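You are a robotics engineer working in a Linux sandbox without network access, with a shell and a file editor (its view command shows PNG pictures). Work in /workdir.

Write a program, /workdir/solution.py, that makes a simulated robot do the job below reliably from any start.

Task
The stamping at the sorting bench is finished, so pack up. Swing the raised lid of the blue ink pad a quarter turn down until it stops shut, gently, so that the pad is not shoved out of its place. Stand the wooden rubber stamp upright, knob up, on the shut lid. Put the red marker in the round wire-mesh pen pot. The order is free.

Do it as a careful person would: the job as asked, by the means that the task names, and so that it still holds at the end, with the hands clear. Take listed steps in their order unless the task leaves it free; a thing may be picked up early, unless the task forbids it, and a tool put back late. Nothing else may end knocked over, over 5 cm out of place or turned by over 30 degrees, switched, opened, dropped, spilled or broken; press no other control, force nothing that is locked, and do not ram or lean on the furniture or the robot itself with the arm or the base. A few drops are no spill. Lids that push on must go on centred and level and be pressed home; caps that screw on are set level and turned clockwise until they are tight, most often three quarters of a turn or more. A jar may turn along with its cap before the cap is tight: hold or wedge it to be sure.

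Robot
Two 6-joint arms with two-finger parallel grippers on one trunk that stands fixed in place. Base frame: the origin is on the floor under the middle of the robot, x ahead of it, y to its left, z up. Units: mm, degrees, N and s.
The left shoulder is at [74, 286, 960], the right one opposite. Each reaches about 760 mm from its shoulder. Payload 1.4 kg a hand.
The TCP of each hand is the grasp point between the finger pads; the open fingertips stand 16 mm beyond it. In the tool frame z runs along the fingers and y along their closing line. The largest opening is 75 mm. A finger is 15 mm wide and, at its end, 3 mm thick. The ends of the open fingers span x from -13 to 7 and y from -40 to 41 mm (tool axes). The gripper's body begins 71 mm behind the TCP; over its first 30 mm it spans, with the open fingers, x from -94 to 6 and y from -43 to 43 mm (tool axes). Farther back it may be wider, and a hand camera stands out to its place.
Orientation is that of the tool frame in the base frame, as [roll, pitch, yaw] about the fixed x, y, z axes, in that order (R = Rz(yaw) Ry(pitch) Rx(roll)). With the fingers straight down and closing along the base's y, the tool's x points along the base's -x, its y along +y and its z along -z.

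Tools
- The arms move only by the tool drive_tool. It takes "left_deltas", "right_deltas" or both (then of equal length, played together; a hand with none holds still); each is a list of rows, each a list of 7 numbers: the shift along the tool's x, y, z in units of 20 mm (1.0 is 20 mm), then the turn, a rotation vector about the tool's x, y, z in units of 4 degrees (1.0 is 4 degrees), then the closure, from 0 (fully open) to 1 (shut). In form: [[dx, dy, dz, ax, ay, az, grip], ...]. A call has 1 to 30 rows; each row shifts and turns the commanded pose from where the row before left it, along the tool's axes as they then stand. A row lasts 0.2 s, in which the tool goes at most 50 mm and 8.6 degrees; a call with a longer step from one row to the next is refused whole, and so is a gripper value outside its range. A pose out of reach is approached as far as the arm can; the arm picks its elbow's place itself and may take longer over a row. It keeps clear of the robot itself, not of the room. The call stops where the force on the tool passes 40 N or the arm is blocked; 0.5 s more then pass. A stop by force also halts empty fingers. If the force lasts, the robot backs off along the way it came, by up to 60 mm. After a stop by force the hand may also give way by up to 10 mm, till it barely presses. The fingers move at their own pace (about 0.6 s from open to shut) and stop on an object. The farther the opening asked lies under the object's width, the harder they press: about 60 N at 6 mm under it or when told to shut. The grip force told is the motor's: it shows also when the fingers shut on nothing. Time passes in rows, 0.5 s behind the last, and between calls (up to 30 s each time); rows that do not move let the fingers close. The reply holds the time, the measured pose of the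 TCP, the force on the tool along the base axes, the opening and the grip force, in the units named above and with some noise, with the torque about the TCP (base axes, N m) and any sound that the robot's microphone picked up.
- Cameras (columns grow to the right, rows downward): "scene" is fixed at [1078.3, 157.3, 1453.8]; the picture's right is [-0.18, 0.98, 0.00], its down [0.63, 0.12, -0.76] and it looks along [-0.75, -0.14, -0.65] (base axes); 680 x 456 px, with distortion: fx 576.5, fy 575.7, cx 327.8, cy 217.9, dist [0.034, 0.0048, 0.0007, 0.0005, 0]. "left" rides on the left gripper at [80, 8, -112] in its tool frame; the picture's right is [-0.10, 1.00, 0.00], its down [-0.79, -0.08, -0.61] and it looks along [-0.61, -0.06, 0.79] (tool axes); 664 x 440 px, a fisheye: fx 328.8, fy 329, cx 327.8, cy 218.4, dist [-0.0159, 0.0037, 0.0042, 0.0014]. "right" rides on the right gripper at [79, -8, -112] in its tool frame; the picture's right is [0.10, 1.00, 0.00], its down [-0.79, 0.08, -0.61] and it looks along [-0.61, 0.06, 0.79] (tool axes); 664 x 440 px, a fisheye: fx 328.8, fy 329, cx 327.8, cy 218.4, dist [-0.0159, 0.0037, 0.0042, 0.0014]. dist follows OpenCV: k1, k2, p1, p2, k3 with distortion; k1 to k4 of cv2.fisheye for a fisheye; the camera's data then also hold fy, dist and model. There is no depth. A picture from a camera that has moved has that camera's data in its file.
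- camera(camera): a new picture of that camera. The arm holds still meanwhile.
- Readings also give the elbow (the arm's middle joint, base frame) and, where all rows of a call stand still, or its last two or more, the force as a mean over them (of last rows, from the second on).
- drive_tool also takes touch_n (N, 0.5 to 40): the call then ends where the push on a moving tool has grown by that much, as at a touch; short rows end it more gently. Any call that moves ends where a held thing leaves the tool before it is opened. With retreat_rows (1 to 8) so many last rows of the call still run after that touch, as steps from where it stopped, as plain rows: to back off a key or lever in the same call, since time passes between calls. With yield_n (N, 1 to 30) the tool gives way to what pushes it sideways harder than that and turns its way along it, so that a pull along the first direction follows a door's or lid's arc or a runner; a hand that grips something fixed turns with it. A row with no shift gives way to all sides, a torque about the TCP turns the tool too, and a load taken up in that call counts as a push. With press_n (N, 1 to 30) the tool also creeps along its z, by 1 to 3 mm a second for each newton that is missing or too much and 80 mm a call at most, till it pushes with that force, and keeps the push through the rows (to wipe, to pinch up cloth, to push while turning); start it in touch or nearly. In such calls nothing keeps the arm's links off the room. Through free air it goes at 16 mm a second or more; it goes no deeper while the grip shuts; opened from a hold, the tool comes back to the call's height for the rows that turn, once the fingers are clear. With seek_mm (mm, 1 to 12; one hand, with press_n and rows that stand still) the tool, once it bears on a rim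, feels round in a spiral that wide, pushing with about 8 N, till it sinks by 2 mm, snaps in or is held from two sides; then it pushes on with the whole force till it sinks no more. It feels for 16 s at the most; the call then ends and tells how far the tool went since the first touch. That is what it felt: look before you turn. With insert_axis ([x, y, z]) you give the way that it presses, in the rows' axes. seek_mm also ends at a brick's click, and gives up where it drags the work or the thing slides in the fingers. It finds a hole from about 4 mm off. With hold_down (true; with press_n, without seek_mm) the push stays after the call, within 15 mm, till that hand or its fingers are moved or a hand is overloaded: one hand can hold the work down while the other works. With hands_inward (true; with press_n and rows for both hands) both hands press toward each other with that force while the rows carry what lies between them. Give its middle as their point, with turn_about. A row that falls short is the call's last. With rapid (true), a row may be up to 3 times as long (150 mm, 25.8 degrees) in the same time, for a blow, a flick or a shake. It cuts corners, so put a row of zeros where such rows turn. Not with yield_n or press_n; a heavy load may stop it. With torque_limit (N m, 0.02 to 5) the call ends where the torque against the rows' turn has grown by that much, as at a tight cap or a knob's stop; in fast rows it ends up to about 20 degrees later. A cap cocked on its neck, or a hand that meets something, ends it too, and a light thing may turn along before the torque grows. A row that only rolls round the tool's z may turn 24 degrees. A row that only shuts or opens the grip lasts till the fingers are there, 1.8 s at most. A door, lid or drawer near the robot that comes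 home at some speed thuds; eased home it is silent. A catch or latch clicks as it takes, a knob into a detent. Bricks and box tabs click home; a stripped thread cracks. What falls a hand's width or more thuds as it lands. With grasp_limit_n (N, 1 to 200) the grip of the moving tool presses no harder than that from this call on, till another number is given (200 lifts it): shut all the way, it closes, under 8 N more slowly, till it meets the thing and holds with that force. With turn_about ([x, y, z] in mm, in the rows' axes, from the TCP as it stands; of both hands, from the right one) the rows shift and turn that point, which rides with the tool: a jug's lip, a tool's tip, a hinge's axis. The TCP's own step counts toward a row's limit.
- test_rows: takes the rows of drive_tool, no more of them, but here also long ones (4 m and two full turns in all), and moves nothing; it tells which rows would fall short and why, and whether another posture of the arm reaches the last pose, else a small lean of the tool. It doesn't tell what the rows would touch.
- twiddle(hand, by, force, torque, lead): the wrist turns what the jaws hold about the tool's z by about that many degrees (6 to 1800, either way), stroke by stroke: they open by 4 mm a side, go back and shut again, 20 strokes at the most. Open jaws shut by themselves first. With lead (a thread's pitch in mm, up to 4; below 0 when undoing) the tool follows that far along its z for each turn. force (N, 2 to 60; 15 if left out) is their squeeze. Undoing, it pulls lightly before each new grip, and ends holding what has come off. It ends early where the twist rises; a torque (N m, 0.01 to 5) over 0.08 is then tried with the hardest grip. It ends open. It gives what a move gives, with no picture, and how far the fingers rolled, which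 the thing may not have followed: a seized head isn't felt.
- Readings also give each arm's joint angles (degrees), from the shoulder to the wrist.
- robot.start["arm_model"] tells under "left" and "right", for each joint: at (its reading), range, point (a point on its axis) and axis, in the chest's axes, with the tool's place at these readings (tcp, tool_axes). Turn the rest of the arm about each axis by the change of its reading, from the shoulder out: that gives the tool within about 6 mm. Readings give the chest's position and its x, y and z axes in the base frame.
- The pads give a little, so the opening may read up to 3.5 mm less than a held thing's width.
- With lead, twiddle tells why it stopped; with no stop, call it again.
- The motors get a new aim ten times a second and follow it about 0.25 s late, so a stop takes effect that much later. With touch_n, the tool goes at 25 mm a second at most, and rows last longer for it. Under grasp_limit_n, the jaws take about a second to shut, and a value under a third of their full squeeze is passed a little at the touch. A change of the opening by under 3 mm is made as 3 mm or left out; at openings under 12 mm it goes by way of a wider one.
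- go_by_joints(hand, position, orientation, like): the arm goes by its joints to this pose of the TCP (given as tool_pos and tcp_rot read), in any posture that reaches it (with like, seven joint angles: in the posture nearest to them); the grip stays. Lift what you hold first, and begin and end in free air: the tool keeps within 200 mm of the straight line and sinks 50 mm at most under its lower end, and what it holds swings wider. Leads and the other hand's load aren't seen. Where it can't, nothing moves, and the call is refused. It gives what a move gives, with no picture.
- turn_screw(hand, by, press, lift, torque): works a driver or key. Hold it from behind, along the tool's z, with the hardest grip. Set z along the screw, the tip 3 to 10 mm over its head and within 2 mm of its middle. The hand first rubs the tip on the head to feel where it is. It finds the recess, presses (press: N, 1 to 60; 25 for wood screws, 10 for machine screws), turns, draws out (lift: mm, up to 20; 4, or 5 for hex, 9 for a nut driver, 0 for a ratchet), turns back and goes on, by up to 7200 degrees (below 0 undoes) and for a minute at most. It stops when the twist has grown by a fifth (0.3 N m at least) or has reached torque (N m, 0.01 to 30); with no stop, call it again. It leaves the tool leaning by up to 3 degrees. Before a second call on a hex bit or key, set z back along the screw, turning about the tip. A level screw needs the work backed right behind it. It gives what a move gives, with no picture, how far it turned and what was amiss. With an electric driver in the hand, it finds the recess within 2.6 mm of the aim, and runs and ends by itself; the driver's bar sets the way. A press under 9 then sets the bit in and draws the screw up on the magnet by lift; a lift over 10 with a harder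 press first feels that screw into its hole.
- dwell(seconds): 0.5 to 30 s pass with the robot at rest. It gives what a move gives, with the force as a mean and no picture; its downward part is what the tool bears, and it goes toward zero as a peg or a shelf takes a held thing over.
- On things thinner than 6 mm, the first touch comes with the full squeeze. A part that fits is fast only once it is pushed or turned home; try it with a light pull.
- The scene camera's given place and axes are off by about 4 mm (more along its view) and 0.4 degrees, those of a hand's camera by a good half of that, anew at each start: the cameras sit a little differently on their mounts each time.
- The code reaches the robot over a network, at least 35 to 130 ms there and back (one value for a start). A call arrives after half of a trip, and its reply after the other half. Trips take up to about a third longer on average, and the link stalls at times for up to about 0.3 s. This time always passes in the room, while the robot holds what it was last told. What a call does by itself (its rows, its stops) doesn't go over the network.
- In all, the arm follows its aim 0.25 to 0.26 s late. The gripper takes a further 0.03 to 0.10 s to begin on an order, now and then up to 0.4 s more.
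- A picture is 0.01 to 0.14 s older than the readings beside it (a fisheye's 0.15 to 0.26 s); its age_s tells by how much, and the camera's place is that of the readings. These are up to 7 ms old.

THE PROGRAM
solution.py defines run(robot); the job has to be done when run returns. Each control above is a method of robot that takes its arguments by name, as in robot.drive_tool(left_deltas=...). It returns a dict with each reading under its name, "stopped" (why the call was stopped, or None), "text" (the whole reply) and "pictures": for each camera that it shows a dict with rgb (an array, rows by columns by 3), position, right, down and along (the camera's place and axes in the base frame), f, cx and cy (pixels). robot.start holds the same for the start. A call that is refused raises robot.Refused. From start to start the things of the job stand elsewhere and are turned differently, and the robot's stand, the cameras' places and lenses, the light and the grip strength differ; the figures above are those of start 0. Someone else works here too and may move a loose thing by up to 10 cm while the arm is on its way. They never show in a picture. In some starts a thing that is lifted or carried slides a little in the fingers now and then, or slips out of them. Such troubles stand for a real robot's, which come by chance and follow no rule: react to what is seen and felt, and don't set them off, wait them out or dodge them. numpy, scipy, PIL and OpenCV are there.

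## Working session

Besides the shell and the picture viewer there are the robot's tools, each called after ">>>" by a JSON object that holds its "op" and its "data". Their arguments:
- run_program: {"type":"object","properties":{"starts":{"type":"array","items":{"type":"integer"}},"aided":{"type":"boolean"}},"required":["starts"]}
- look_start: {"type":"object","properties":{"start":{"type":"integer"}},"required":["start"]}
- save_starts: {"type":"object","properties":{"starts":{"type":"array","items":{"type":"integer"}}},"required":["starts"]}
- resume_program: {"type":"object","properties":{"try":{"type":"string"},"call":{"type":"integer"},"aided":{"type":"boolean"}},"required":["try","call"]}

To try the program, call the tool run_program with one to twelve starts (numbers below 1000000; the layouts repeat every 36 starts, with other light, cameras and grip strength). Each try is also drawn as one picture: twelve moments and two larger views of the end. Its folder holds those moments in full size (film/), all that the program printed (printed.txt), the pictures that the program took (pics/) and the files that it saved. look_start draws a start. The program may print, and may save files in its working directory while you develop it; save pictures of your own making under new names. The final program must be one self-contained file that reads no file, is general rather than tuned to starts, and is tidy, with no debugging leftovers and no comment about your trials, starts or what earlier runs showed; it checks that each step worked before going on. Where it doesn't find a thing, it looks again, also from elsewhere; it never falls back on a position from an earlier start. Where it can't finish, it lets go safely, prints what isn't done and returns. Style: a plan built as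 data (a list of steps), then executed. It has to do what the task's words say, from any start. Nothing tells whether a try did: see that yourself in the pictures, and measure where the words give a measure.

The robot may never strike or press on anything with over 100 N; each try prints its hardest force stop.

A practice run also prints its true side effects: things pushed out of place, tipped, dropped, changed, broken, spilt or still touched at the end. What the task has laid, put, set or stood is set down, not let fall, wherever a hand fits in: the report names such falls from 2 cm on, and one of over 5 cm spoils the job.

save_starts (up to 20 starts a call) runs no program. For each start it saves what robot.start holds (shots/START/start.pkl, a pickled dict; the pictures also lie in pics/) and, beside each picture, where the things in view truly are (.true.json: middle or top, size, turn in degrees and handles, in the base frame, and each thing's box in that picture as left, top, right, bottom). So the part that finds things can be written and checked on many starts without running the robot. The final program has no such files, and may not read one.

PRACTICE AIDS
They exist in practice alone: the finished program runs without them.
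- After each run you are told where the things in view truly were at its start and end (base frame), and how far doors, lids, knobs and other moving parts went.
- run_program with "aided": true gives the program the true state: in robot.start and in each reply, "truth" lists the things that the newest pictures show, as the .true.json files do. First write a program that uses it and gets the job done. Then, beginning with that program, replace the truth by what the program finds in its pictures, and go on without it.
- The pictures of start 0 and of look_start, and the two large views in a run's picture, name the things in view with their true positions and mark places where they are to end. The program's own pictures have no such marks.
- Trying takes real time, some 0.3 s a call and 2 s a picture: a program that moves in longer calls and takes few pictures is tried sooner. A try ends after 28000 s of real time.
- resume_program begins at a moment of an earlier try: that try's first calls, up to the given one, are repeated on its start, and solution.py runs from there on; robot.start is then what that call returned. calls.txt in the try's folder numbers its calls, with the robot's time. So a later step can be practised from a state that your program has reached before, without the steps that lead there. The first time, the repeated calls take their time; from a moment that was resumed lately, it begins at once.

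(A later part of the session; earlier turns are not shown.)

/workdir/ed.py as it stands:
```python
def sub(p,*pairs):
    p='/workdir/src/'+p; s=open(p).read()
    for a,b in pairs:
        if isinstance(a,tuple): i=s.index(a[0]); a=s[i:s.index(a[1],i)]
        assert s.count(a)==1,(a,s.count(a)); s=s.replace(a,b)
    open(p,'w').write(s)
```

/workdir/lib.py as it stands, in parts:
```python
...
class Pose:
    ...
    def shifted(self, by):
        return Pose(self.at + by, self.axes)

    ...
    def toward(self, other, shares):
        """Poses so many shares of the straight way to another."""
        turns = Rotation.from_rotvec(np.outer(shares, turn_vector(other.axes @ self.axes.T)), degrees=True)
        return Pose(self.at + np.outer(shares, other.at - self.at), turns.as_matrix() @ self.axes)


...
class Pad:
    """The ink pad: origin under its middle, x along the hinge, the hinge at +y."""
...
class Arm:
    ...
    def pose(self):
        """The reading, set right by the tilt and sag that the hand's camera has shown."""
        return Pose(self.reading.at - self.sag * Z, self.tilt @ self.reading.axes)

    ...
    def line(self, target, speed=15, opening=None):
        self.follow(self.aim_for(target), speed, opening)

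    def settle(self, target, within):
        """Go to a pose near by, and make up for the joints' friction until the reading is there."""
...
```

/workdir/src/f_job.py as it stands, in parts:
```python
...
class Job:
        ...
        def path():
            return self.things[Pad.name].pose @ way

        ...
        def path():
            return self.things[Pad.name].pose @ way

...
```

```bash
cd /workdir; ls; diff -r src src_v12 | head -250
```

```text
bench.py
bench2.py
bench3.py
build.sh
bview.py
data.py
dev.py
devlog.py
e1.py
e2.py
e3.py
ed.py
edit1.py
edit10.py
edit11.py
edit12.py
edit13.py
edit14.py
edit15.py
edit16.py
edit2.py
edit3.py
edit4.py
edit5.py
edit6.py
edit7.py
edit8.py
edit9.py
exp1.py
exp10.py
exp11.py
exp12.py
exp13.py
exp14.py
exp15.py
exp16.py
exp17.py
exp18.py
exp19.py
exp2.py
exp20.py
exp21.py
exp22.py
exp23.py
exp24.py
exp25.py
exp26.py
exp27.py
exp28.py
exp29.py
exp3.py
exp30.py
exp4.py
exp5.py
exp6.py
exp7.py
exp8.py
exp9.py
f_job_old.py
gal.py
held.py
heldeval.py
heldfit.py
heldpics.py
heldprof.py
heldset.py
heldstat.py
hist.py
kin0.py
lib.py
lib_old.py
mk.sh
mkres.py
mkres2.py
pics
rel.py
replay.py
runs
sheet.py
shots
show.py
solution.py
src
src_v1
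src_v10
src_v11
src_v12
src_v2
src_v3
src_v4
src_v5
src_v6
src_v7
src_v8
src_v9
start0
t2.py
t3.py
t4.py
t5.py
t6.py
t7.py
t_105.py
t_160.py
t_b.py
t_c.py
t_cam.py
t_col.py
t_col2.py
t_drift.py
t_ease.py
t_false.py
t_fing.py
t_forms.py
t_forms2.py
t_forms3.py
t_forms4.py
t_forms5.py
t_forms6.py
t_forms7.py
t_fp.py
t_gaze.py
t_glance.py
t_glare.py
t_hand.py
t_held.py
t_held2.py
t_inc.py
t_jumps.py
t_k.py
t_lift.py
t_lift2.py
t_low.py
t_lowf.py
t_moved.py
t_nudge.py
t_os.py
t_pics.py
t_pics2.py
t_pics3.py
t_pinch.py
t_pinch10.py
t_pinch11.py
t_pinch12.py
t_pinch2.py
t_pinch3.py
t_pinch4.py
t_pinch5.py
t_pinch6.py
t_pinch7.py
t_pinch8.py
t_pinch9.py
t_plan.py
t_plan2.py
t_plan3.py
t_push2.py
t_route.py
t_scene.py
t_scene2.py
t_shift.py
t_side.py
t_stroke.py
t_swing.py
t_swing2.py
t_swing3.py
t_swing4.py
t_swing5.py
t_tmp.py
t_tmp2.py
t_touch.py
t_two.py
t_two_pass.py
t_van.py
t_watch.py
t_watch2.py
t_wb.py
t_wb2.py
v
diff -r src/e_plan.py src_v12/e_plan.py
9c9
< RAISE_ANGLES, NEAR_HOME, AT_HOME = np.linspace(180, 80, 19), 18.0, 9.0
---
> RAISE_ANGLES, IN_PLACE = np.linspace(180, 80, 19), 18.0
46,52c46,48
< def push_stances(bearing, forward, shifts):
<     """The choices for the tool's axes in a push, each with a shift to the side, and a cost for each.
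<     The fingertips are to touch first, so the fingers' flanks should not overhang them."""
<     swing, pitch, roll, shift = grid(range(-60, 61, 20), range(0, 61, 10), range(-90, 91, 30), shifts)
<     stances = Pose(np.outer(shift, np.cross(Z, forward)), hand_axes(bearing + swing, pitch, roll))
<     flanks = FLANKS @ np.swapaxes(stances.axes, 1, 2)
<     overhang = np.maximum(flanks @ forward / np.maximum(flanks[..., 2], 1), 0).max(1)
---
> def push_stances(bearing, hinge):
>     """The choices for the tool's axes, each with a shift along the hinge, and a cost for each."""
>     swing, pitch, roll, shift = grid(range(-60, 61, 20), range(0, 61, 10), range(-90, 91, 30), [0, -34, 34])
54c50
<     return stances, cost + 1.5 * np.square(overhang)
---
>     return Pose(np.outer(shift, hinge), hand_axes(bearing + swing, pitch, roll)), cost
177c173
<         stances, cost = push_stances(heading_of(pad.place - self.arm.base), -pad.pose.axes[:, 1], [0, -34, 34])
---
>         stances, cost = push_stances(heading_of(pad.place - self.arm.base), pad.pose.axes[:, 0])
180a177,179
>         flanks = FLANKS @ np.swapaxes(stances.axes, 1, 2)
>         overhang = np.max(flanks @ -pad.pose.axes[:, 1] / np.maximum(flanks[..., 2], 1), axis=1)
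>         cost += 1.5 * np.square(np.maximum(overhang, 0))
236c235
<         return min(15 + self.move_pad(home)[0], 3 * astray(home)) if astray(home) > NEAR_HOME else 0
---
>         return min(15 + self.move_pad(home)[0], 3 * astray(home)) if astray(home) > IN_PLACE else 0
241c240
<         leads = [self.move_pad(stop) for stop in [home, *(stop for stop in stops if astray(stop) > NEAR_HOME)]]
---
>         leads = [self.move_pad(stop) for stop in [home, *(stop for stop in stops if astray(stop) > IN_PLACE)]]
243,252d241
< 
<     def nudge(self, shift):
<         """The cost of the best way to shift the shut pad along one of its axes, and its path in the pad's frame.
<         The shut fingertips go along the bench to the middle of a side."""
<         pad, forward = self.things[Pad.name].pose, unit(shift)
<         stances, cost = push_stances(heading_of(pad.at - self.arm.base), pad.axes @ forward, [0])
<         touch = -forward * [Pad.HALF_LENGTH + 4, Pad.HALF_WIDTH + 4, 0]
<         paths = tips_at(pad.outer([touch - 18 * forward, touch + shift]), stances.axes[:, None])
<         cost += self.strain(paths, 0, (Pad.name, BENCH)).max(1) + self.strain(paths[:, 0].shifted(50 * Z), 0)
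<         return cost.min(), pad.inverse() @ paths[cost.argmin()]
diff -r src/f_job.py src_v12/f_job.py
252,259c252,255
<         """A pad that was slid or swivelled for that is put back as it lay: roughly while open, finely once shut."""
<         for _ in range(3 if self.pad_place else 0):
<             home, shape = self.pad_home(), self.things[Pad.name].shape
<             if shape is OPEN_PAD and astray(home) > NEAR_HOME:
<                 self.attempt([(Job.lead_pad, partial(Planner.move_pad_home, home=home))])
<             elif shape is SHUT_PAD and np.linalg.norm(home.at) > AT_HOME:
<                 self.attempt([(Job.nudge_pad, home.at * (abs(home.at) == abs(home.at).max()))])
<             else:
---
>         """A pad that was slid or swivelled for that is put back as it lay."""
>         for _ in range(3):
>             handled = self.pad_place and self.things[Pad.name].shape is OPEN_PAD
>             if not handled or astray(home := self.pad_home()) < IN_PLACE:
260a257
>             self.attempt([(Job.lead_pad, partial(Planner.move_pad_home, home=home))])
290,308d286
<     def nudge_pad(self, shift):
<         """Push the shut pad along by a little. The fingertips feel for the bench, and then keep just off it."""
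<         way, = self.choose_arm(partial(Planner.nudge, shift=shift), "put the pad back")
<         arm = self.arm
< 
<         def path():
<             return self.things[Pad.name].pose @ way
< 
<         self.face(Pad.name, path()[0].shifted(100 * Z))
<         self.look(Pad.name)
<         self.approach(Pad.name, lambda: path()[0], 0.0)
<         pad, stroke = self.things[Pad.name], path().shifted((arm.pose.at - path()[0].at) * Z + 6 * Z)
<         arm.settle(stroke[0], 2)
<         arm.line(stroke[1], 4)
<         arm.settle(stroke[1], 3)
<         self.things[Pad.name] = pad._replace(pose=pad.pose @ Pose(shift))
<         arm.line(stroke[0].shifted(20 * Z), 8)
<         self.withdraw()
< 
511,512c489
<                   (Job.shut_lid,),
<                   (Job.restore_pad,)],
---
>                   (Job.shut_lid,)],
```

```bash
cd /workdir; cat src/f_job.py
```

```text
# ---------------------------------------------------------------- the job

# Spots on an arc round the robot, from over which the hands see all the bench that they can reach.
SWEEP = 480 * turn(Z, [0, -35, 35, -70, 70]) @ X + BENCH_Z * Z


class Job:
    def __init__(self, robot):
        self.robot, self.things, self.missed, self.glanced = robot, Things(), {}, {}
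        self.forms = {shape.name: [shape] for shape in (OPEN_PAD, POT, MARKER, STAMP)}
        self.arms = [Arm(robot, side) for side in ("left", "right")]
        self.arm, self.pad_place, scene = self.arms[0], None, robot.start["pictures"]["scene"]
        self.gains = {arm.side: Lens(arm.picture, arm.camera).white_balance(PALM_FACE, PALM_TINT) for arm in self.arms}
        self.gains["scene"] = Lens(scene, camera_pose(scene)).white_balance(CROSSBEAM_TOP, CROSSBEAM_TINT)

    # ---- moving about

    def planner(self):
        """For the working arm, which also has to mind the other one unless that is parked."""
        others = [ball for arm in self.arms if arm is not self.arm and not arm.parked for ball in arm.balls()]
        return Planner(self.arm, self.things, others)

    def travel(self, target, opening=OPEN):
        arm = self.arm
        opening, speed = (arm.opening, 22) if arm.load else (opening, 35)
        if opening < arm.opening:
            arm.grip(opening, 3)
        arm.follow(arm.as_read(self.planner().route(target, max(opening, arm.width))), speed, opening)

    def retire(self, arm):
        self.arm = arm
        self.withdraw()
        self.travel(arm.home, arm.opening)

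    def park(self):
        """Both arms go home. Where one is stuck, the other makes room first."""
        for arm in 2 * sorted(self.arms, key=lambda arm: arm is not self.arm):
            if not arm.parked:
                self.do([(Job.retire, arm)])
        if not all(arm.parked for arm in self.arms):
            raise Setback("the hands are not clear of the bench")

    def take_turn(self, arm):
        """Only one arm at a time is over the bench."""
        if not all(other.parked for other in self.arms if other is not arm):
            self.park()
        self.arm = arm

    def choose_arm(self, plan, what):
        """Give the turn to the arm that has the better plan, and tell that plan."""
        *details, arm = cheapest([(*plan(Planner(arm, self.things)), arm) for arm in self.arms], what)
        self.take_turn(arm)
        return details

    def withdraw(self):
        """Straight up, until hand and load are clear of everything."""
        arm = self.arm
        if arm.pressing:
            arm.relax()
        poses = arm.pose.shifted(np.outer(range(0, 161, 20), Z))
        costs = self.planner().strain(poses, arm.width if arm.load else OPEN, (), arm.load)
        rise = np.argmin(np.maximum(costs + BARRED * (poses.at[:, 2] < BENCH_Z + 120), 4))
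        if rise:
            arm.line(poses[rise].shifted(12 * Z), 12)

    def face(self, name, near):
        """Go to where, close to a pose, the hand's camera sees a thing well."""
        self.travel(*cheapest([self.planner().vantage(near, self.things[name])], f"see the {name}"))

    def overlook(self, thing, height, swing=0):
        """Take either empty hand to where it looks down on a thing."""
        plans = []
        for arm, pitch in product(self.arms, (0, 20, 40)):
            axes = hand_axes(heading_of(thing.place - arm.base) + swing, pitch)
            cost, pose = Planner(arm, self.things).vantage(Pose([*thing.place[:2], BENCH_Z + height], axes), thing)
            plans.append((cost + pitch / 30 + 3 * (arm is not self.arm), arm, pose))
        arm, pose = cheapest(plans, f"see the {thing.shape.name}")
        self.take_turn(arm)
        self.travel(pose)

    # ---- looking

    def view(self, arm=None):
        """A picture from the scene camera or a hand's. The hand's also shows how its load sits."""
        camera = arm.side if arm else "scene"
        picture = self.robot.camera(camera=camera)["pictures"][camera]
        view = View({**picture, "rgb": np.minimum(picture["rgb"] * self.gains[camera], 255)})
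        if arm:
            arm.reading = view.camera @ arm.camera.inverse()
            view.mount(arm)
            view.blind = arm.lens(arm.width).blind
            if arm.load:
                arm.load = arm.load._replace(pose=view.find_held(arm.load.shape, arm.pose, arm.load.grasped))
                view.blind = arm.lens(arm.width, arm.load).blind
        for other in self.arms:
            if other is not arm:
                view.hide_balls(other.balls())
        return view

    def glance(self, but=None):
        """Note which things the scene camera plainly sees to have been moved, and tell their names.
        It need not agree with a hand's camera, as long as it agrees with its own earlier sighting."""
        view, moved = self.view(), []
        for name, old in self.things.items():
            new = name != but and view.find_again(old, [old.shape])
            if not new or new.matches(self.glanced.get(name, old), 15):
                continue
            if np.linalg.norm(new.place - old.place) < 35:
                if new.score > 1:
                    self.glanced[name] = new
            elif view.share_seen(old.shape, old.pose) > 0.7 or view.share_seen(new.shape, new.pose) > 0.9:
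                self.things[name] = self.glanced[name] = new
                moved.append(name)
        return moved

    def locate(self, *names):
        """Find the things whose places are not known: by the scene camera where it is sure, else by a search.
        Where a hand has just missed a thing, the search comes first."""
        lost = [name for name in names if self.forms[name] and not (name in self.things and self.things[name].score)]
        if not lost:
            self.glance()
            return
        self.park()
        for name in lost:
            self.things.pop(name, None)
        view = self.view()
        guesses = {name: view.find_any(self.forms[name], 400 * X, 750) for name in lost}
        sure = {name: found[0] for name, found in guesses.items() if found and view.merit(found[0]) > 1.2}
        for name, found in sure.items():
            if not (name in self.missed and found.matches(self.missed[name], 40)):
                self.things[name] = self.glanced[name] = found
        for name in lost:
            if name not in self.things:
                self.search(name, guesses[name])
        self.things = Things({**sure, **self.things})

    def search(self, name, guesses):
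        """Look from above at the likely places, then all along the bench,
        until two pictures from different sides agree on the thing."""
        shape = self.forms[name][0]
        sweep = [Sighting(shape, Pose(spot) @ shape.rest) for spot in SWEEP]
        places = [*guesses[:1], *filter(None, [self.missed.get(name)]), *self.things.values(), *sweep, *guesses[1:4]]
        for swing in (0, 35, -35) * 5:
            if not places:
                break
            near = places.pop(0)
            if self.do([(Job.overlook, near, 190, swing)]):
                for found in self.view(self.arm).find_any(self.forms[name], near.place, 260)[:1]:
                    if found.score > 1 and any(found.matches(guess, 35) for guess in guesses):
                        self.things[name] = found
                        return
                    if found.score > 1:
                        guesses, places = [found, *guesses], [found, *places]

    def look(self, name):
        """Find a thing anew with the working hand's camera, and learn from it how the hand is held."""
        self.glance(but=name)
        old, view = self.things[name], self.view(self.arm)
        new = view.find_again(old, self.forms[name])
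        if new is None or new.score < 0.45:
            self.lose(name)
        self.things[name] = new
        if new.shape is not old.shape:
            raise Setback(f"the {name} is not as it was thought to be")
        self.arm.learn(new)
        view.mount(self.arm)
        self.note_neighbours(view, new)
        return view

    def note_neighbours(self, view, thing):
        """Narrow gaps are best judged within one picture."""
        for name, old in self.things.items():
            close = np.linalg.norm(old.place - thing.place) < old.shape.span + thing.shape.span + 20
            if close and old is not thing and view.share_seen(old.shape, old.pose) > 0.7:
                new = view.held_still().find_again(old, [old.shape])
                if new and new.score > 1:
                    self.things[name] = new

    def confirm(self, name):
        """A further look from where the hand is. The thing may be hidden or hard to make out from there."""
        if moved := self.glance(but=name):
            raise Setback(f"the {moved[0]} has been moved")
        view, old = self.view(self.arm), self.things[name]
        new, in_sight = view.find_again(old, [old.shape]), view.share_seen(old.shape, old.pose) > 0.55
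        if new and not new.matches(old):
            self.things[name] = new
            raise Setback(f"the {name} has been moved")
        if in_sight and not new and view.edge_evidence(old.shape, old.pose, 4) < 0.62:
            self.lose(name)
        if in_sight and new and new.score > 0.9 + np.linalg.norm(turn_vector(new.tilt)) / 8:
            self.things[name] = new
            self.arm.learn(new)

    def watch_pad(self):
        """With its lid anywhere on the way down, the pad must still show in its place, or the finger would shove it."""
        view, old = self.view(self.arm), self.things[Pad.name]
        for form in (OPEN_PAD, LEANING_PAD, SHUT_PAD):
            if view.share_seen(form, old.pose) < 0.55 or view.edge_evidence(form, old.pose, 4) > 0.6:
                return
        new = view.find_again(old, [OPEN_PAD, SHUT_PAD])
        if not (new and new.score > 0.8 and new.offset(old) < 25):
            self.lose(Pad.name)

    def pad_home(self):
        """The pose that the pad had before it was first handled, in the frame that it has now.
        Both are best taken from the scene camera, whose errors are the same each time."""
        self.park()
        old = self.things[Pad.name]
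        new = self.view().find_again(old, [old.shape])
        if new and new.score > 0.9 and new.matches(old, 60):
            self.things[Pad.name] = new
        pose = self.things[Pad.name].pose
        self.pad_place = self.pad_place or pose
        return pose.inverse() @ self.pad_place

    def assume(self, shape):
        self.things[shape.name], self.forms[shape.name] = self.things[shape.name]._replace(shape=shape), [shape]

    def doubt_everything(self):
        self.things.update({name: thing._replace(score=0.0) for name, thing in self.things.items()})

    def lose(self, name):
        """Until it has been looked for, the hand still keeps clear of where it was."""
        self.missed[name] = self.things[name] = self.things[name]._replace(score=0.0)
        raise Setback(f"the {name} is not where it was")

    # ---- handling

    def approach(self, name, grasp, opening):
        """Bring the open fingers round a thing, and see on the way that it stays where it is."""
        arm = self.arm
        self.travel(grasp().shifted(50 * Z), opening)
        self.confirm(name)
        arm.settle(grasp().shifted(27 * Z), 3)
        self.confirm(name)
        if grasp().at[2] - tip_depth(grasp().axes) > BENCH_Z + 5:
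            arm.settle(grasp().shifted(14 * Z), 2)
            arm.settle(grasp(), 2)
        elif not -12 < arm.lower(grasp(), 12) < 12:
            raise Setback(f"the fingertips did not find the bench beside the {name}")

    def raise_lid(self):
        """A lid that has fallen flat open offers nothing to push on, so it is first stood up."""
        self.forms[Pad.name] = PAD_FORMS
        for plan in (Planner.raise_or_slide, Planner.raise_lid):
            if self.things[Pad.name].shape is FLAT_PAD:
                self.lead_pad(partial(plan, home=self.pad_home()))

    def restore_pad(self):
        """A pad that was slid or swivelled for that is put back as it lay: roughly while open, finely once shut."""
        for _ in range(3 if self.pad_place else 0):
            home, shape = self.pad_home(), self.things[Pad.name].shape
            if shape is OPEN_PAD and astray(home) > NEAR_HOME:
                self.attempt([(Job.lead_pad, partial(Planner.move_pad_home, home=home))])
            elif shape is SHUT_PAD and np.linalg.norm(home.at) > AT_HOME:
                self.attempt([(Job.nudge_pad, home.at * (abs(home.at) == abs(home.at).max()))])
            else:
                return

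    def lead_pad(self, plan):
        """Pinch the lid and lead it along a planned way.
        The pinch is light, except on a side wall, where the lid would sag about the fingers' closing line."""
        way, _, _ = self.choose_arm(plan, "take hold of the lid")
        arm = self.arm

        def path():
            return self.things[Pad.name].pose @ way

        self.face(Pad.name, path()[0].shifted(100 * Z))
        self.look(Pad.name)
        way, opening, goal = cheapest([plan(self.planner())], "take hold of the lid")
        self.approach(Pad.name, lambda: path()[0], opening)
        arm.relax()
        arm.shunned.append((arm.pose.axes, 4))
        try:
            arm.grip(0.0, 1, grasp_limit_n=FULL_GRIP if abs(way[0].axes[0, 1]) > 0.7 else 1)
            if not 1 < arm.width < 12:
                raise Setback(f"the grip on the lid is {arm.width} mm wide")
            arm.follow(arm.aim_for(path().shifted(arm.pose.at - path()[0].at)), 8)
            arm.relax()
            self.things[Pad.name] = goal._replace(pose=self.things[Pad.name].pose @ goal.pose)
        finally:
            arm.grip(opening - 10, 1)
            arm.grip(opening - 10, 0, grasp_limit_n=FULL_GRIP)
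            arm.line(arm.pose.backed(30), 8)
        self.withdraw()

    def nudge_pad(self, shift):
        """Push the shut pad along by a little. The fingertips feel for the bench, and then keep just off it."""
        way, = self.choose_arm(partial(Planner.nudge, shift=shift), "put the pad back")
        arm = self.arm

        def path():
            return self.things[Pad.name].pose @ way

        self.face(Pad.name, path()[0].shifted(100 * Z))
        self.look(Pad.name)
        self.approach(Pad.name, lambda: path()[0], 0.0)
        pad, stroke = self.things[Pad.name], path().shifted((arm.pose.at - path()[0].at) * Z + 6 * Z)
        arm.settle(stroke[0], 2)
        arm.line(stroke[1], 4)
        arm.settle(stroke[1], 3)
        self.things[Pad.name] = pad._replace(pose=pad.pose @ Pose(shift))
        arm.line(stroke[0].shifted(20 * Z), 8)
        self.withdraw()

    def shut_lid(self):
        """Draw the shut fingertips slowly over the hinge from behind the lid, then feel that it lies on the pad."""
        if self.things[Pad.name].shape is not OPEN_PAD:
            return
        stance, = self.choose_arm(Planner.push, "reach the lid")
        arm = self.arm

        def arc(angles):
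            return push_path(self.things[Pad.name].pose, stance, angles)

        self.face(Pad.name, arc([PUSH_START])[0].shifted(90 * Z))
        self.look(Pad.name)
        stance, = cheapest([self.planner().push()], "reach the lid")
        self.face(Pad.name, arc([PUSH_START])[0].shifted(55 * Z))
        self.confirm(Pad.name)
        self.travel(arc([PUSH_START])[0].shifted(50 * Z), 0.0)
        self.confirm(Pad.name)
        arm.settle(arc([PUSH_START])[0], 3)
        self.confirm(Pad.name)
        legs = [arm.aim_for(arc(np.linspace(*ends, 8))) for ends in pairwise((PUSH_START, *PUSH_PAUSES, 12))]
        for leg in legs[:-1]:
            arm.follow(leg, 5)
            self.watch_pad()
        arm.follow(legs[-1], 5)
        self.things[Pad.name] = self.things[Pad.name]._replace(shape=SHUT_PAD)
        arm.lower(arc([0])[0], 6, push=0)
        arm.line(arm.pose.shifted(60 * Z))

    def bring_near(self, errand):
        """Where neither hand can take a thing straight to its goal, first lay it somewhere better."""
        def least_cost(things):
            return min(Planner(arm, things).carry(errand)[0] for arm in self.arms)

        if least_cost(self.things) < BARRED:
            return
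        origin = self.things[errand.name]
        goals, entries, cost = on_bench(self.things, origin, self.things[errand.target].place)
        cost += [least_cost(Things({**self.things, errand.name: origin._replace(pose=goal)})) for goal in goals]
        relay = errand._replace(target=BENCH, goals=lambda things: (goals, entries, cost))
        self.pick(relay)
        self.set_down(relay)
        self.locate(errand.name)

    def pick(self, errand):
        choice, _ = self.choose_arm(partial(Planner.carry, errand=errand), f"take the {errand.name}")
        arm, name = self.arm, errand.name

        def grasp():
            return errand.grasps(self.things[name].pose)[0][choice]

        self.face(name, grasp().shifted(100 * Z))
        self.look(name)
        choice, opening = cheapest([self.planner().carry(errand)], f"take the {name}")
        self.approach(name, grasp, opening)
        held = grasp().inverse() @ self.things[name].pose
        self.confirm(name)
        arm.grip(0.0, 6)
        origin = self.missed[name] = self.things.pop(name)
        self.forms[name] = errand.forms
        if not errand.width[0] < arm.width < errand.width[1]:
            arm.grip(opening, 4)
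            raise Setback(f"the grip on the {name} is {arm.width} mm wide")
        arm.load = Load(origin, held, held)
        arm.line(arm.pose.shifted(60 * Z), 10)

    def set_down(self, errand):
        arm, what = self.arm, f"set the {errand.name} down"

        def hand(stage):
            return errand.goals(self.things)[stage][choice] @ arm.load.pose.inverse()

        self.glance()
        choice, = cheapest([self.planner().set_down(errand, arm.load)], what)
        if errand.target != BENCH:
            self.face(errand.target, hand(ENTRY))
            self.look(errand.target)
            choice, = cheapest([self.planner().set_down(errand, arm.load, as_held=True)], what)
        self.travel(hand(ENTRY))
        if errand.target != BENCH:
            self.confirm(errand.target)
        arm.settle(hand(ENTRY), 4)
        leeway = 32 if errand.target == Pot.name else 18
        if not -leeway < arm.lower(hand(GOAL), leeway) < leeway:
            raise Setback(f"the {errand.name} did not come to rest at the right height")
        if errand.target != BENCH:
            self.confirm(errand.target)
        self.let_go(errand.free)

    def let_go(self, opening):
        arm = self.arm
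        arm.load = None
        arm.grip(arm.width + 3, 2)
        arm.grip(opening, 5)
        arm.line(arm.pose.backed(50), 10)
        arm.line(arm.pose.shifted(50 * Z), 20)

    def deliver(self):
        """Try once more to take the load where it belongs."""
        if self.arm.load:
            self.set_down(ERRANDS[self.arm.load.shape.name])

    def put_back(self):
        """Free the hand: set its load down on the bench, best where it lay."""
        if self.arm.load:
            origin = self.arm.load.origin
            goals = on_bench(self.things, origin, origin.place)
            self.set_down(ERRANDS[origin.shape.name]._replace(target=BENCH, goals=lambda things: goals))

    def put_down_here(self):
        """The last resort to free the hand: straight down until something bears the load."""
        arm = self.arm
        if arm.load:
            try:
                arm.lower(arm.pose.shifted((BENCH_Z - arm.pose.at[2]) * Z), 0)
            finally:
                self.let_go(arm.width + 25)

    # ---- checking

    def check_lid(self):
        """From above, the lid's bright top shows where the felt was. Once shut, it stays so."""
        self.locate(Pad.name)
        self.overlook(self.things[Pad.name], 130)
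        self.look(Pad.name)
        pad = self.things[Pad.name]
        if pad.shape is not SHUT_PAD or pad.score < 1.1:
            raise Setback("the lid is not seen to be shut")
        self.assume(SHUT_PAD)

    def require_shut_lid(self):
        if self.things[Pad.name].shape is not SHUT_PAD:
            raise Setback("the lid is not shut")

    def require_empty_pot(self):
        """The marker may stick out of the pot, until it has been found elsewhere."""
        if Marker.name not in self.things:
            raise Setback("the marker is not on the bench")
        self.assume(POT)

    def check_marker(self):
        """Its red barrel shows in the pot's mouth, and it isn't lying beside the pot. Then it is left alone."""
        for swing in (0, 40, -40) * (Marker.name not in self.things):
            self.assume(FULL_POT)
            self.overlook(self.things[Pot.name], 225, swing)
            view, pot = self.look(Pot.name), self.things[Pot.name]
            if any(lying.score > 1 and not lying.overlaps(pot) for lying in view.find(MARKER, pot.place, 190)):
                break
            if view.area(RED, pot.pose.outer(ring(Pot.RADIUS, Pot.HEIGHT, 10)[0])) > 100:
                self.forms[Marker.name] = []
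                return
        raise Setback("the marker is not in the pot")

    def check_stamp(self):
        """It stands upright, well inside the lid's edges."""
        for swing in (0, 40) * (Stamp.name not in self.things):
            pad = self.things[Pad.name]
            self.overlook(Sighting(STAMP_ON_LID, pad.pose @ STAMP_ON_LID.rest), 160, swing)
            view = self.view(self.arm)
            for stamp in view.find_any([STAMP_ON_LID, *STAMP_TO_LID.forms[1:]], pad.place, 130)[:1]:
                if stamp.shape is STAMP_ON_LID and stamp.score > 1:
                    view.hide_balls(carried(stamp.pose, Stamp.balls))
                    pad = view.find_again(pad, [SHUT_PAD])
                    if pad and np.all(abs(pad.pose.inner(stamp.pose.at)[:2]) < [32, 22]):
                        self.things[Stamp.name], self.things[Pad.name] = stamp, pad
                        return
        raise Setback("the stamp is not standing on the lid")

    # ---- running a list of actions

    def do(self, actions):
        """Whether all actions went through."""
        try:
            for action, *arguments in actions:
                action(self, *arguments)
        except (Setback, self.robot.Refused) as setback:
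            print(f"setback: {setback}")
            return False
        return True

    def attempt(self, actions):
        """The same, but after a setback the hand is left empty and clear."""
        if self.do(actions):
            return True
        self.arm.shunned.append((self.arm.pose.axes, 1))
        any(self.do(recovery) for recovery in RECOVERIES)
        return False

    def try_step(self, step):
        """Only the checks tell whether a step is done."""
        self.attempt(step.actions)
        return self.attempt(step.checks)


# ---------------------------------------------------------------- the plan

Step = namedtuple("Step", "title actions checks")
ROUNDS, TRIES = 3, 3
PLAN = [
    Step("shut the lid of the ink pad",
         actions=[(Job.locate, Pad.name, Pot.name, Marker.name, Stamp.name),
                  (Job.raise_lid,),
                  (Job.restore_pad,),
                  (Job.shut_lid,),
                  (Job.restore_pad,)],
         checks=[(Job.check_lid,)]),
    Step("put the marker in the pen pot",
         actions=[(Job.locate, Pot.name, Marker.name),
                  (Job.require_empty_pot,),
                  (Job.bring_near, MARKER_TO_POT),
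                  (Job.pick, MARKER_TO_POT),
                  (Job.set_down, MARKER_TO_POT)],
         checks=[(Job.check_marker,)]),
    Step("stand the stamp on the shut lid",
         actions=[(Job.locate, Pad.name, Stamp.name),
                  (Job.require_shut_lid,),
                  (Job.bring_near, STAMP_TO_LID),
                  (Job.pick, STAMP_TO_LID),
                  (Job.set_down, STAMP_TO_LID)],
         checks=[(Job.check_stamp,)]),
]
# After a setback, the first of these that goes through frees the hand.
RECOVERIES = [*2 * [[(Job.withdraw,), (Job.deliver,)]],
              *3 * [[(Job.withdraw,), (Job.put_back,)]],
              [(Job.put_down_here,)]]


def run(robot):
    """A step that fails is taken up afresh after the others, which may have cleared its way."""
    job, undone = Job(robot), PLAN
    for _ in range(ROUNDS):
        undone = [step for step in undone if not any(job.try_step(step) for _ in range(TRIES))]
        job.doubt_everything()
    any(job.attempt([(Job.park,)]) for _ in range(3))
    print(f"Not done: {'; '.join(step.title for step in undone)}." if undone else "All done.")
```

```bash
cd /workdir; cat src/d_arm.py; cat exp30.py
```

```text
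# ---------------------------------------------------------------- the arms

OPEN, FULL_GRIP = 75.0, 200
# The corners of the shut fingertips, and the ways in which the fingers' flanks run up from them.
FINGERTIP = np.array(list(product([7, -8], [3, -3], [16])), float)
FLANKS = np.array([[7, 0, -36], [-34, 0, -36], [0, 12, -36], [0, -12, -36]], float)
# Balls (x, y, z, radius) in the tool frame. A finger's y counts from its inner face; its first few are its tip.
FINGER_BALLS = np.array([[2, 2, 11, 5], [-4, 2, 10, 5], [-3, 3, 0, 9], [-8, 4, -15, 14], [-7, 8, -34, 15],
                         [-28, 6, -36, 13], [-8, 11, -57, 17], [-36, 10, -56, 15], [-60, 9, -58, 14],
                         [-83, 9, -60, 13]], float)
TIP_BALLS = 4
HAND_BALLS = np.array([*product([-18, -44, -70], [-24, 24], [-86], [24]), [-44, 0, -120, 32], [-44, 0, -166, 34],
                       [10, 0, -123, 10], [35, 0, -123, 10], [60, 0, -123, 12], [89, 0, -123, 24]], float)
FINGER_HULL = np.array([[9, -1, 18], [9, 5, 18], [-10, -1, 16],
                        [8, 23, -55], [8, 25, -65], [8, -1, -65], [-60, -1, -65]], float)
PALM_HULL = np.array(list(product([2, -94], [-46, 0, 46], [-69, -101])), float)
PALM_FACE, PALM_TINT = np.array(list(product([-4, -80], [-36, 36], [-72, -95])), float), np.array([1.08, 1, 0.89])


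class Setback(Exception):
    """A step didn't go as planned; it may be tried again."""


def hand_axes(heading, pitch, roll=0.0):
    """Fingers down, leaning by pitch toward the heading; with no roll they close along a level line."""
    return turn(Z, heading) @ turn(Y, -np.asarray(pitch, float)) @ np.diag([-1.0, 1, -1]) @ turn(Z, roll)


def both_fingers(points, opening):
    mirrored = [points.copy(), points.copy()]
    for finger, side in zip(mirrored, (1, -1)):
        finger[:, 1] = side * (finger[:, 1] + opening / 2)
    return mirrored


def carried(poses, balls):
    middles = poses.outer(balls[:, :3])
    return np.concatenate([middles, np.broadcast_to(balls[:, 3:], (*middles.shape[:-1], 1))], axis=-1)


class Load(namedtuple("Load", "origin grasped pose")):
    """A thing in the hand: where it lay, its pose in the hand when it was grasped, and now."""

    @property
    def shape(self):
        return self.origin.shape

    @property
    def balls(self):
        return carried(self.pose, self.shape.balls)

    def sweep(self, down):
        """Balls that hold it all the way, were it to pivot between the fingers until it hangs in a given direction."""
        swing = np.angle((down @ [1j, 0, 1]) / (self.balls.mean(0) @ [1j, 0, 1, 0]), deg=True)
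        return carried(Pose(np.zeros(3), turn(Y, np.linspace(0, swing, 7))), self.balls).reshape(-1, 4)


class Linkage:
    """An arm's kinematics: a yaw, three parallel pitch joints, then the wrist's yaw and roll."""
    JOINTS = [0, 1, 3, 4, 5, 6]
    SQUARE = np.array([0, 0, 90, 0, 90, 0.0])
    # Near the ends of the wrist's yaw, its roll falls into line with its pitch and the arm would flip.
    MARGINS = np.outer([0, 0, 0, 0, 8, 0], [1, -1])

    def __init__(self, start, side):
        model = start["arm_model"][side]
        chest = Pose(start["chest position"], np.transpose(start["chest axes"]))
        self.zero, self.range = np.array(model["at"])[self.JOINTS], np.array(model["range"])[self.JOINTS] + self.MARGINS
        self.points = chest.outer(np.array(model["point"])[self.JOINTS])
        self.axes = np.array(model["axis"])[self.JOINTS] @ chest.axes.T
        self.tool = chest @ Pose(model["tcp"], Rotation.from_matrix(np.transpose(model["tool_axes"])).as_matrix())
        self.tool, self.points, self.axes = self.forward(self.SQUARE)
        self.zero = self.SQUARE
        self.wrist = np.array([*self.points[4, :2], self.points[5, 2]])

    def forward(self, angles):
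        """The tool's pose, and each joint's point and axis."""
        moved, points, axes = ORIGIN, [], []
        for point, axis, angle in zip(self.points, self.axes, np.moveaxis(angles - self.zero, -1, 0)):
            rotation = turn(axis, angle)
            moved = moved @ Pose(point - rotation @ point, rotation)
            points.append(moved.outer(point))
            axes.append(moved.axes @ axis)
        return moved @ self.tool, np.stack(points, -2), np.stack(axes, -2)

    def inverse(self, poses):
        """Joint angles for tool poses, and by how many degrees they stay inside their ranges."""
        moved = poses @ self.tool.inverse()
        x, y, z = np.moveaxis(moved.outer(self.wrist) - self.points[0], -1, 0)
        yaw = np.degrees(np.arctan2(y, x))
        m = turn(Z, -yaw) @ moved.axes
        pitch = np.arctan2(-m[..., 2, 0], m[..., 0, 0])
        swing, roll = np.arcsin(np.clip(m[..., 1, 0], -1, 1)), np.arctan2(-m[..., 1, 2], m[..., 1, 1])
        shoulder, upper, fore, hand = np.diff([*self.points[:4], self.wrist], axis=0) @ [1, 0, 1j]
        span = np.hypot(x, y) + 1j * z - shoulder - hand * np.exp(-1j * pitch)
        stretch_left = abs(upper) + abs(fore) - abs(span)
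        span *= 1 + np.minimum(stretch_left - 3, 0) / abs(span)
        cosine = (abs(span) ** 2 + abs(upper) ** 2 - abs(fore) ** 2) / (2 * abs(span) * abs(upper))
        elbow = abs(upper) * span / abs(span) * np.exp(1j * np.arccos(np.clip(cosine, -1, 1)))
        first, second = np.angle(upper / elbow), np.angle(fore / (span - elbow))
        turns = np.degrees(np.stack([np.radians(yaw), first, second - first, pitch - second, swing, roll], -1))
        angles = self.zero + turns * np.sign(np.sum(self.axes * [Z, Y, Y, Y, Z, X], axis=1))
        slack = np.minimum(angles - self.range[:, 0], self.range[:, 1] - angles).min(-1)
        return angles, np.where(abs(cosine) < 1, np.minimum(slack, 0.7 * (stretch_left - 8)), -90)

    def within_reach(self, poses, margin=0.5):
        """The same poses, or ones near by that the joints allow. The tool rather leans than leaves its place."""
        for _ in range(4):
            angles = np.clip(self.inverse(poses)[0], self.range[:, 0] + margin, self.range[:, 1] - margin)
            allowed = self.forward(angles)[0]
            poses = Pose(poses.at, allowed.axes)
        return allowed

    def balls(self, angles, opening):
        """Balls that hold the hand (fingertips first, camera last) and balls that hold the arm behind it."""
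        tool, points, axes = self.forward(angles)
        fingers = np.stack(both_fingers(FINGER_BALLS, opening), axis=1).reshape(-1, 4)
        motor = points[..., 4, :] + 25 * axes[..., 4, :] * np.sign(self.axes[4, 2])
        links = [points[..., i, :] * (1 - share) + points[..., i + 1, :] * share
                 for i in (1, 2) for share in (0.2, 0.4, 0.6, 0.8, 1)]
        middles = np.stack([*links, motor], -2)
        return carried(tool, np.vstack([fingers, HAND_BALLS])), np.insert(middles, 3, 42.0, axis=-1)


class Arm:
    """One arm: where it is read to be, where it is told to be, and what it holds."""

    def __init__(self, robot, side):
        self.robot, self.side, self.linkage = robot, side, Linkage(robot.start, side)
        self.base, self.picture = self.linkage.points[0], robot.start["pictures"][side]
        self.tilt, self.sag, self.opening, self.load, self.pressing = np.eye(3), 0.0, OPEN, None, False
        self.shunned = []  # Tool axes that have had their chance, each with a cost for using them again.
        self.read(robot.start)
        self.aim = self.reading
        self.camera = self.reading.inverse() @ camera_pose(self.picture)
        outward = 50 * np.sign(self.base[1])
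        self.home = Pose([*(self.base + 270 * turn(Z, outward) @ X)[:2], 1020], hand_axes(outward, 15))

    def read(self, reply):
        axes = Rotation.from_euler("xyz", reply[f"{self.side}_tcp_rot"], degrees=True).as_matrix()
        self.reading = Pose(reply[f"{self.side}_tool_pos"], axes)
        self.angles = np.array(reply[f"{self.side}_joint angles"])[Linkage.JOINTS]
        self.width, self.upthrust = reply[f"{self.side}_gripper_width"], reply[f"{self.side}_contact_force"][2]

    @property
    def pose(self):
        """The reading, set right by the tilt and sag that the hand's camera has shown."""
        return Pose(self.reading.at - self.sag * Z, self.tilt @ self.reading.axes)

    @property
    def parked(self):
        return np.linalg.norm(self.pose.at - self.home.at) < 45

    def as_read(self, poses):
        return Pose(poses.at + self.sag * Z, self.tilt.T @ poses.axes)

    def eased(self, pose):
        """A pose near by that keeps the joints a little off their ends."""
        read = self.linkage.within_reach(self.as_read(pose), 5)
        return Pose(read.at - self.sag * Z, self.tilt @ read.axes)

    def learn(self, sighting):
        self.tilt, self.sag = sighting.tilt @ self.tilt, self.sag + sighting.sag

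    def balls(self):
        balls = self.linkage.balls(self.angles, self.width)
        return np.vstack([*balls, carried(self.pose, self.load.balls)] if self.load else balls)

    def lens(self, opening, load=None):
        """The hand's camera in the tool frame, blind where the fingers and a load are in its way."""
        lens = Lens(self.picture, self.camera)
        lens.hide_hulls([*both_fingers(FINGER_HULL, opening), PALM_HULL])
        if load:
            lens.hide_balls(load.balls + [0, 0, 0, 2])
        return lens

    def drive(self, aims, openings=None, **options):
        """One row for each aim. Where the robot stops or falls short, its next rows count from where it has got to."""
        openings, fell_short = np.broadcast_to(self.opening if openings is None else openings, len(aims.at)), False
        for first in range(0, len(openings), 30):
            batch = range(first, min(first + 30, len(openings)))
            steps = [(aims[i - 1] if i else self.aim).inverse() @ aims[i] for i in batch]
            rows = [[*step.at / 20, *turn_vector(step.axes) / 4, 1 - openings[i] / OPEN]
                    for i, step in zip(batch, steps)]
            reply = self.robot.drive_tool(**{f"{self.side}_deltas": np.array(rows).tolist()}, **options)
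            self.read(reply)
            self.aim, self.opening = aims[batch[-1]], float(openings[batch[-1]])
            trouble, fell_short = reply["stopped"], fell_short or any("out of reach" in key for key in reply)
            if trouble or fell_short:
                self.aim = self.reading
            elif separation(self.reading, self.aim) > 50 and not self.pressing:
                trouble = "it lags far behind"
                self.relax()
            if self.load and self.width < 5:
                trouble, self.load = f"the {self.load.shape.name} slipped out", None
            if trouble:
                raise Setback(f"the {self.side} arm stopped short: {trouble}")

    def follow(self, path, speed, opening=None):
        """Take the aim along a fine path, at most speed mm a row, easing in and out."""
        path = Pose.join(self.aim, path)
        steps = path[:-1].inverse() @ path[1:]
        sizes = np.maximum(np.linalg.norm(steps.at, axis=1) / speed, angle_between(steps, ORIGIN) / 5)
        clock = np.concatenate([[0], np.cumsum(sizes + 1e-6)])
        count = int(np.ceil(1.3 * clock[-1]))
        time = np.arange(1, count + 1) / count
        progress = time - 0.3 * np.sin(2 * np.pi * time) / (2 * np.pi)
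        marks = np.interp(clock[-1] * progress, clock, np.arange(len(clock)))
        before = np.minimum(marks.astype(int), len(sizes) - 1)
        aims = Pose.join(*(path[i].toward(path[i + 1], [mark - i]) for i, mark in zip(before, marks)))
        self.drive(self.linkage.within_reach(aims), opening)

    def aim_for(self, poses):
        """The aims that bring the hand to poses near by, given how it trails its aim now."""
        return Pose(poses.at + self.aim.at - self.pose.at, poses.axes @ self.pose.axes.T @ self.aim.axes)

    def line(self, target, speed=15, opening=None):
        self.follow(self.aim_for(target), speed, opening)

    def settle(self, target, within):
        """Go to a pose near by, and make up for the joints' friction until the reading is there."""
        for _ in range(6):
            self.line(target)
            if self.reading.at[2] - self.aim.at[2] > 24:
                self.relax()
                raise Setback(f"the {self.side} hand has come down on something")
            if np.linalg.norm(self.pose.at - target.at) < within or np.linalg.norm(self.reading.at - self.aim.at) > 27:
                break
        if np.hypot(*(self.pose.at - target.at)[:2]) > 12:
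            raise Setback(f"the {self.side} hand can't get to its place")

    def lower(self, touch, beyond, push=6):
        """Go down in short steps to where the hand or its load should touch, and at most so far beyond.
        Where it stays behind its aim, take the pressure off and tell how much higher than foreseen that is."""
        free, sinking = 0.0, True
        while (height := self.pose.at[2] - touch.at[2]) > -beyond:
            step = np.clip(height / 3, 3, 8)
            aside = np.clip(0.5 * (touch.at - self.pose.at), -step / 2, step / 2) * [1, 1, 0] * (sinking and height > 3)
            self.line(self.pose.shifted(aside - step * Z), 8)
            trail, sinking = self.reading.at[2] - self.aim.at[2], height - (self.pose.at[2] - touch.at[2]) > 0.6 * step
            if sinking:
                free = trail
            elif trail > max(free, 8) + push or (trail > free + 3 and self.upthrust > 12):
                height = self.pose.at[2] - touch.at[2]
                self.line(self.pose.shifted((trail - 3) * Z), 8)
                return height
        return -np.inf

    def relax(self):
        """Bring the aim back to where the hand is."""
        self.pressing = True
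        try:
            self.follow(self.reading, np.clip(separation(self.reading, self.aim) / 12, 8, 35))
        finally:
            self.pressing = False

    def grip(self, opening, rows, **options):
        """Move the fingers over so many rows, and give them time to get there."""
        openings = [*np.linspace(self.opening, opening, rows + 1)[1:], opening]
        self.drive(Pose.join(*[self.aim] * len(openings)), openings, **options)
def _pad(job):
    for c in ('scene', 'right', 'left'):
        r = job.robot.robot.camera(camera=c); job.robot.n += 1; T = {t['name']: t for t in r['truth']}
        if 'ink pad' in T: return np.array(T['ink pad']['centre']), T['ink pad']['yaw']
_nudge = Job.nudge_pad
def nudge_pad(self, shift):
    a = _pad(self); R = self.things[Pad.name].pose.axes; _nudge(self, shift); b = _pad(self)
    _print(' nudge', shift.round()[:2], 'got', ((b[0] - a[0]) @ R).round()[:2], round(b[1] - a[1]), end=';')
Job.nudge_pad = nudge_pad
def _run(robot):
    job = Job(robot)
    job.attempt([PLAN[0].actions[0], (Job.raise_lid,), (Job.pad_home,)]); a = _pad(job)
    rng = np.random.default_rng(int(abs(a[0][0] * 7 + a[0][1]))); want = rng.uniform(12, 28) * turn(Z, rng.uniform(0, 360)) @ X
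    job.attempt([(Job.shut_lid,)])
    job.pad_place = job.pad_place.shifted(want)
    job.attempt([(Job.restore_pad,)]); b = _pad(job)
    _print(' want', want.round()[:2], 'left', (a[0] + want - b[0]).round()[:2], 'yaw', round(b[1] - a[1]))
```

```bash
cd /workdir; grep -n "def toward" -A8 src/a_head.py; grep -n "def __getitem__" -A4 src/a_head.py; grep -n "class Pad" -A22 src/b_shapes.py; cat t_nudge.py; cat mk.sh build.sh
```

```text
88:    def toward(self, other, shares):
89-        """Poses so many shares of the straight way to another."""
90-        turns = Rotation.from_rotvec(np.outer(shares, turn_vector(other.axes @ self.axes.T)), degrees=True)
91-        return Pose(self.at + np.outer(shares, other.at - self.at), turns.as_matrix() @ self.axes)
92-
93-
94-ORIGIN = Pose(np.zeros(3))
95-
96-
64:    def __getitem__(self, index):
65-        return Pose(self.at[index], self.axes[index])
66-
67-    def __matmul__(self, other):
68-        return Pose((self.axes @ other.at[..., None])[..., 0] + self.at, self.axes @ other.axes)
92:class Pad:
93-    """The ink pad: origin under its middle, x along the hinge, the hinge at +y."""
94-    name = "ink pad"
95-    HALF_LENGTH, HALF_WIDTH, WIDTH, HINGE_Z, FELT_Z, TOP = 55.0, 36.0, 72.0, 8.0, 10.0, 15.0
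96-    rest, key_spot, key_colour, span = ORIGIN, 8 * Z, TIN, 66.0
97-    balls = np.array(list(product([-48, -24, 0, 24, 48], [-29, 0, 29], [5], [9])), float)
98-
99-    def __init__(self, lid_angle, lid_colour, fair):
100-        self.lid_angle, self.lid_colour, self.fair = lid_angle, lid_colour, fair
101-        self.yaws = np.arange(0, 360 if lid_angle else 180, 7.5)
102-        a, b = self.HALF_LENGTH, self.HALF_WIDTH
103-        self.lid = Pose(np.array([0, b, self.HINGE_Z]), turn(X, -lid_angle))
104-        self.solids = [Box([-a, -b, 0], [a, b, self.TOP])] if not lid_angle else [
105-            Box([-a, -b, 5], [a, b, 7]),
106-            Box([5.5 - a, 4.5 - b, 8.8], [a - 5.5, b - 4.5, self.FELT_Z]),
107-            Box([0.5 - a, 0.5 - 2 * b, 0], [a - 0.5, -1, 7.5], self.lid)]
108-
109-    def template(self, eye, step):
110-        face = np.array(list(product([-36, -12, 12, 36], [-18, 18], [self.FELT_Z])))
111-        lid = self.lid.outer(face - [0, self.HALF_WIDTH, 5])
112-        behind = 122 if self.lid_angle > 90 else 50
113-        around = [*product([-35, 35], [-50, behind], [0]), (-69, 0, 0), (69, 0, 0)]
114-        hidden = self.solids[-1].covers(eye, face, False)
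from show import *
for r in sys.argv[1:]:
    L=load(r); M=L['moves']
    for i,m in enumerate(M):
        if m['where'][-1]=='nudge_pad' and M[i-1]['where'][-1]=='settle':
            e=[e for e in L['views'] if e['n']<m['n'] and e['cam']!='scene'][-1]; nx=([e for e in L['views'] if e['n']>m['n']]+L['views'][-1:])[0]
            pad=sg(nx['things'][Pad.name]).pose; a=nx['arms'][m['side']]; t=tr(e)['ink pad']; T=Pose([*t['centre'][:2],720],pad.axes)
            def tip(m):
                R=Rotation.from_euler('xyz',m['rot'],degrees=True).as_matrix(); return Pose(np.array(m['pos'])-a['sag']*Z,a['tilt']@R)
            b,c=tip(M[i-1]),tip(m); bel=sg(e['things'][Pad.name]).pose
            print(r,m['n'],'belief-true',T.inner(bel.at).round()[:2],'tip0',bel.inner(b.outer(16*Z)).round(),'tip1',bel.inner(c.outer(16*Z)).round(),'goal shift',bel.inner(pad.at).round()[:2],'lag',((np.array(M[i-1]['pos'])-M[i-1]['aim'][0])@pad.axes).round(),((np.array(m['pos'])-m['aim'][0])@pad.axes).round(),'z',(c.axes[:,2]@pad.axes).round(1),'x',(c.axes[:,0]@pad.axes).round(1))
#!/bin/bash
cd /workdir; ./build.sh; cat lib.py devlog.py $1 > solution.py; python -c "import solution"
#!/bin/bash
cd /workdir; cat src/[a-z]_*.py > ${1:-lib.py}
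```

```bash
cd /workdir; python - <<'E'
from ed import sub
sub('f_job.py',
("""        pad, stroke = self.things[Pad.name], path().shifted((arm.pose.at - path()[0].at) * Z + 6 * Z)
        arm.settle(stroke[0], 2)
        arm.line(stroke[1], 4)
        arm.settle(stroke[1], 3)
""",
"""        pad, stroke = self.things[Pad.name], path().shifted((arm.pose.at - path()[0].at) * Z + 4 * Z)
        for waypoint in stroke[0].toward(stroke[1], np.linspace(0, 1, 9)):
            arm.line(waypoint, 4)
        arm.settle(stroke[1], 3)
"""))
E
./mk.sh exp30.py
```

```text
(no output)
```

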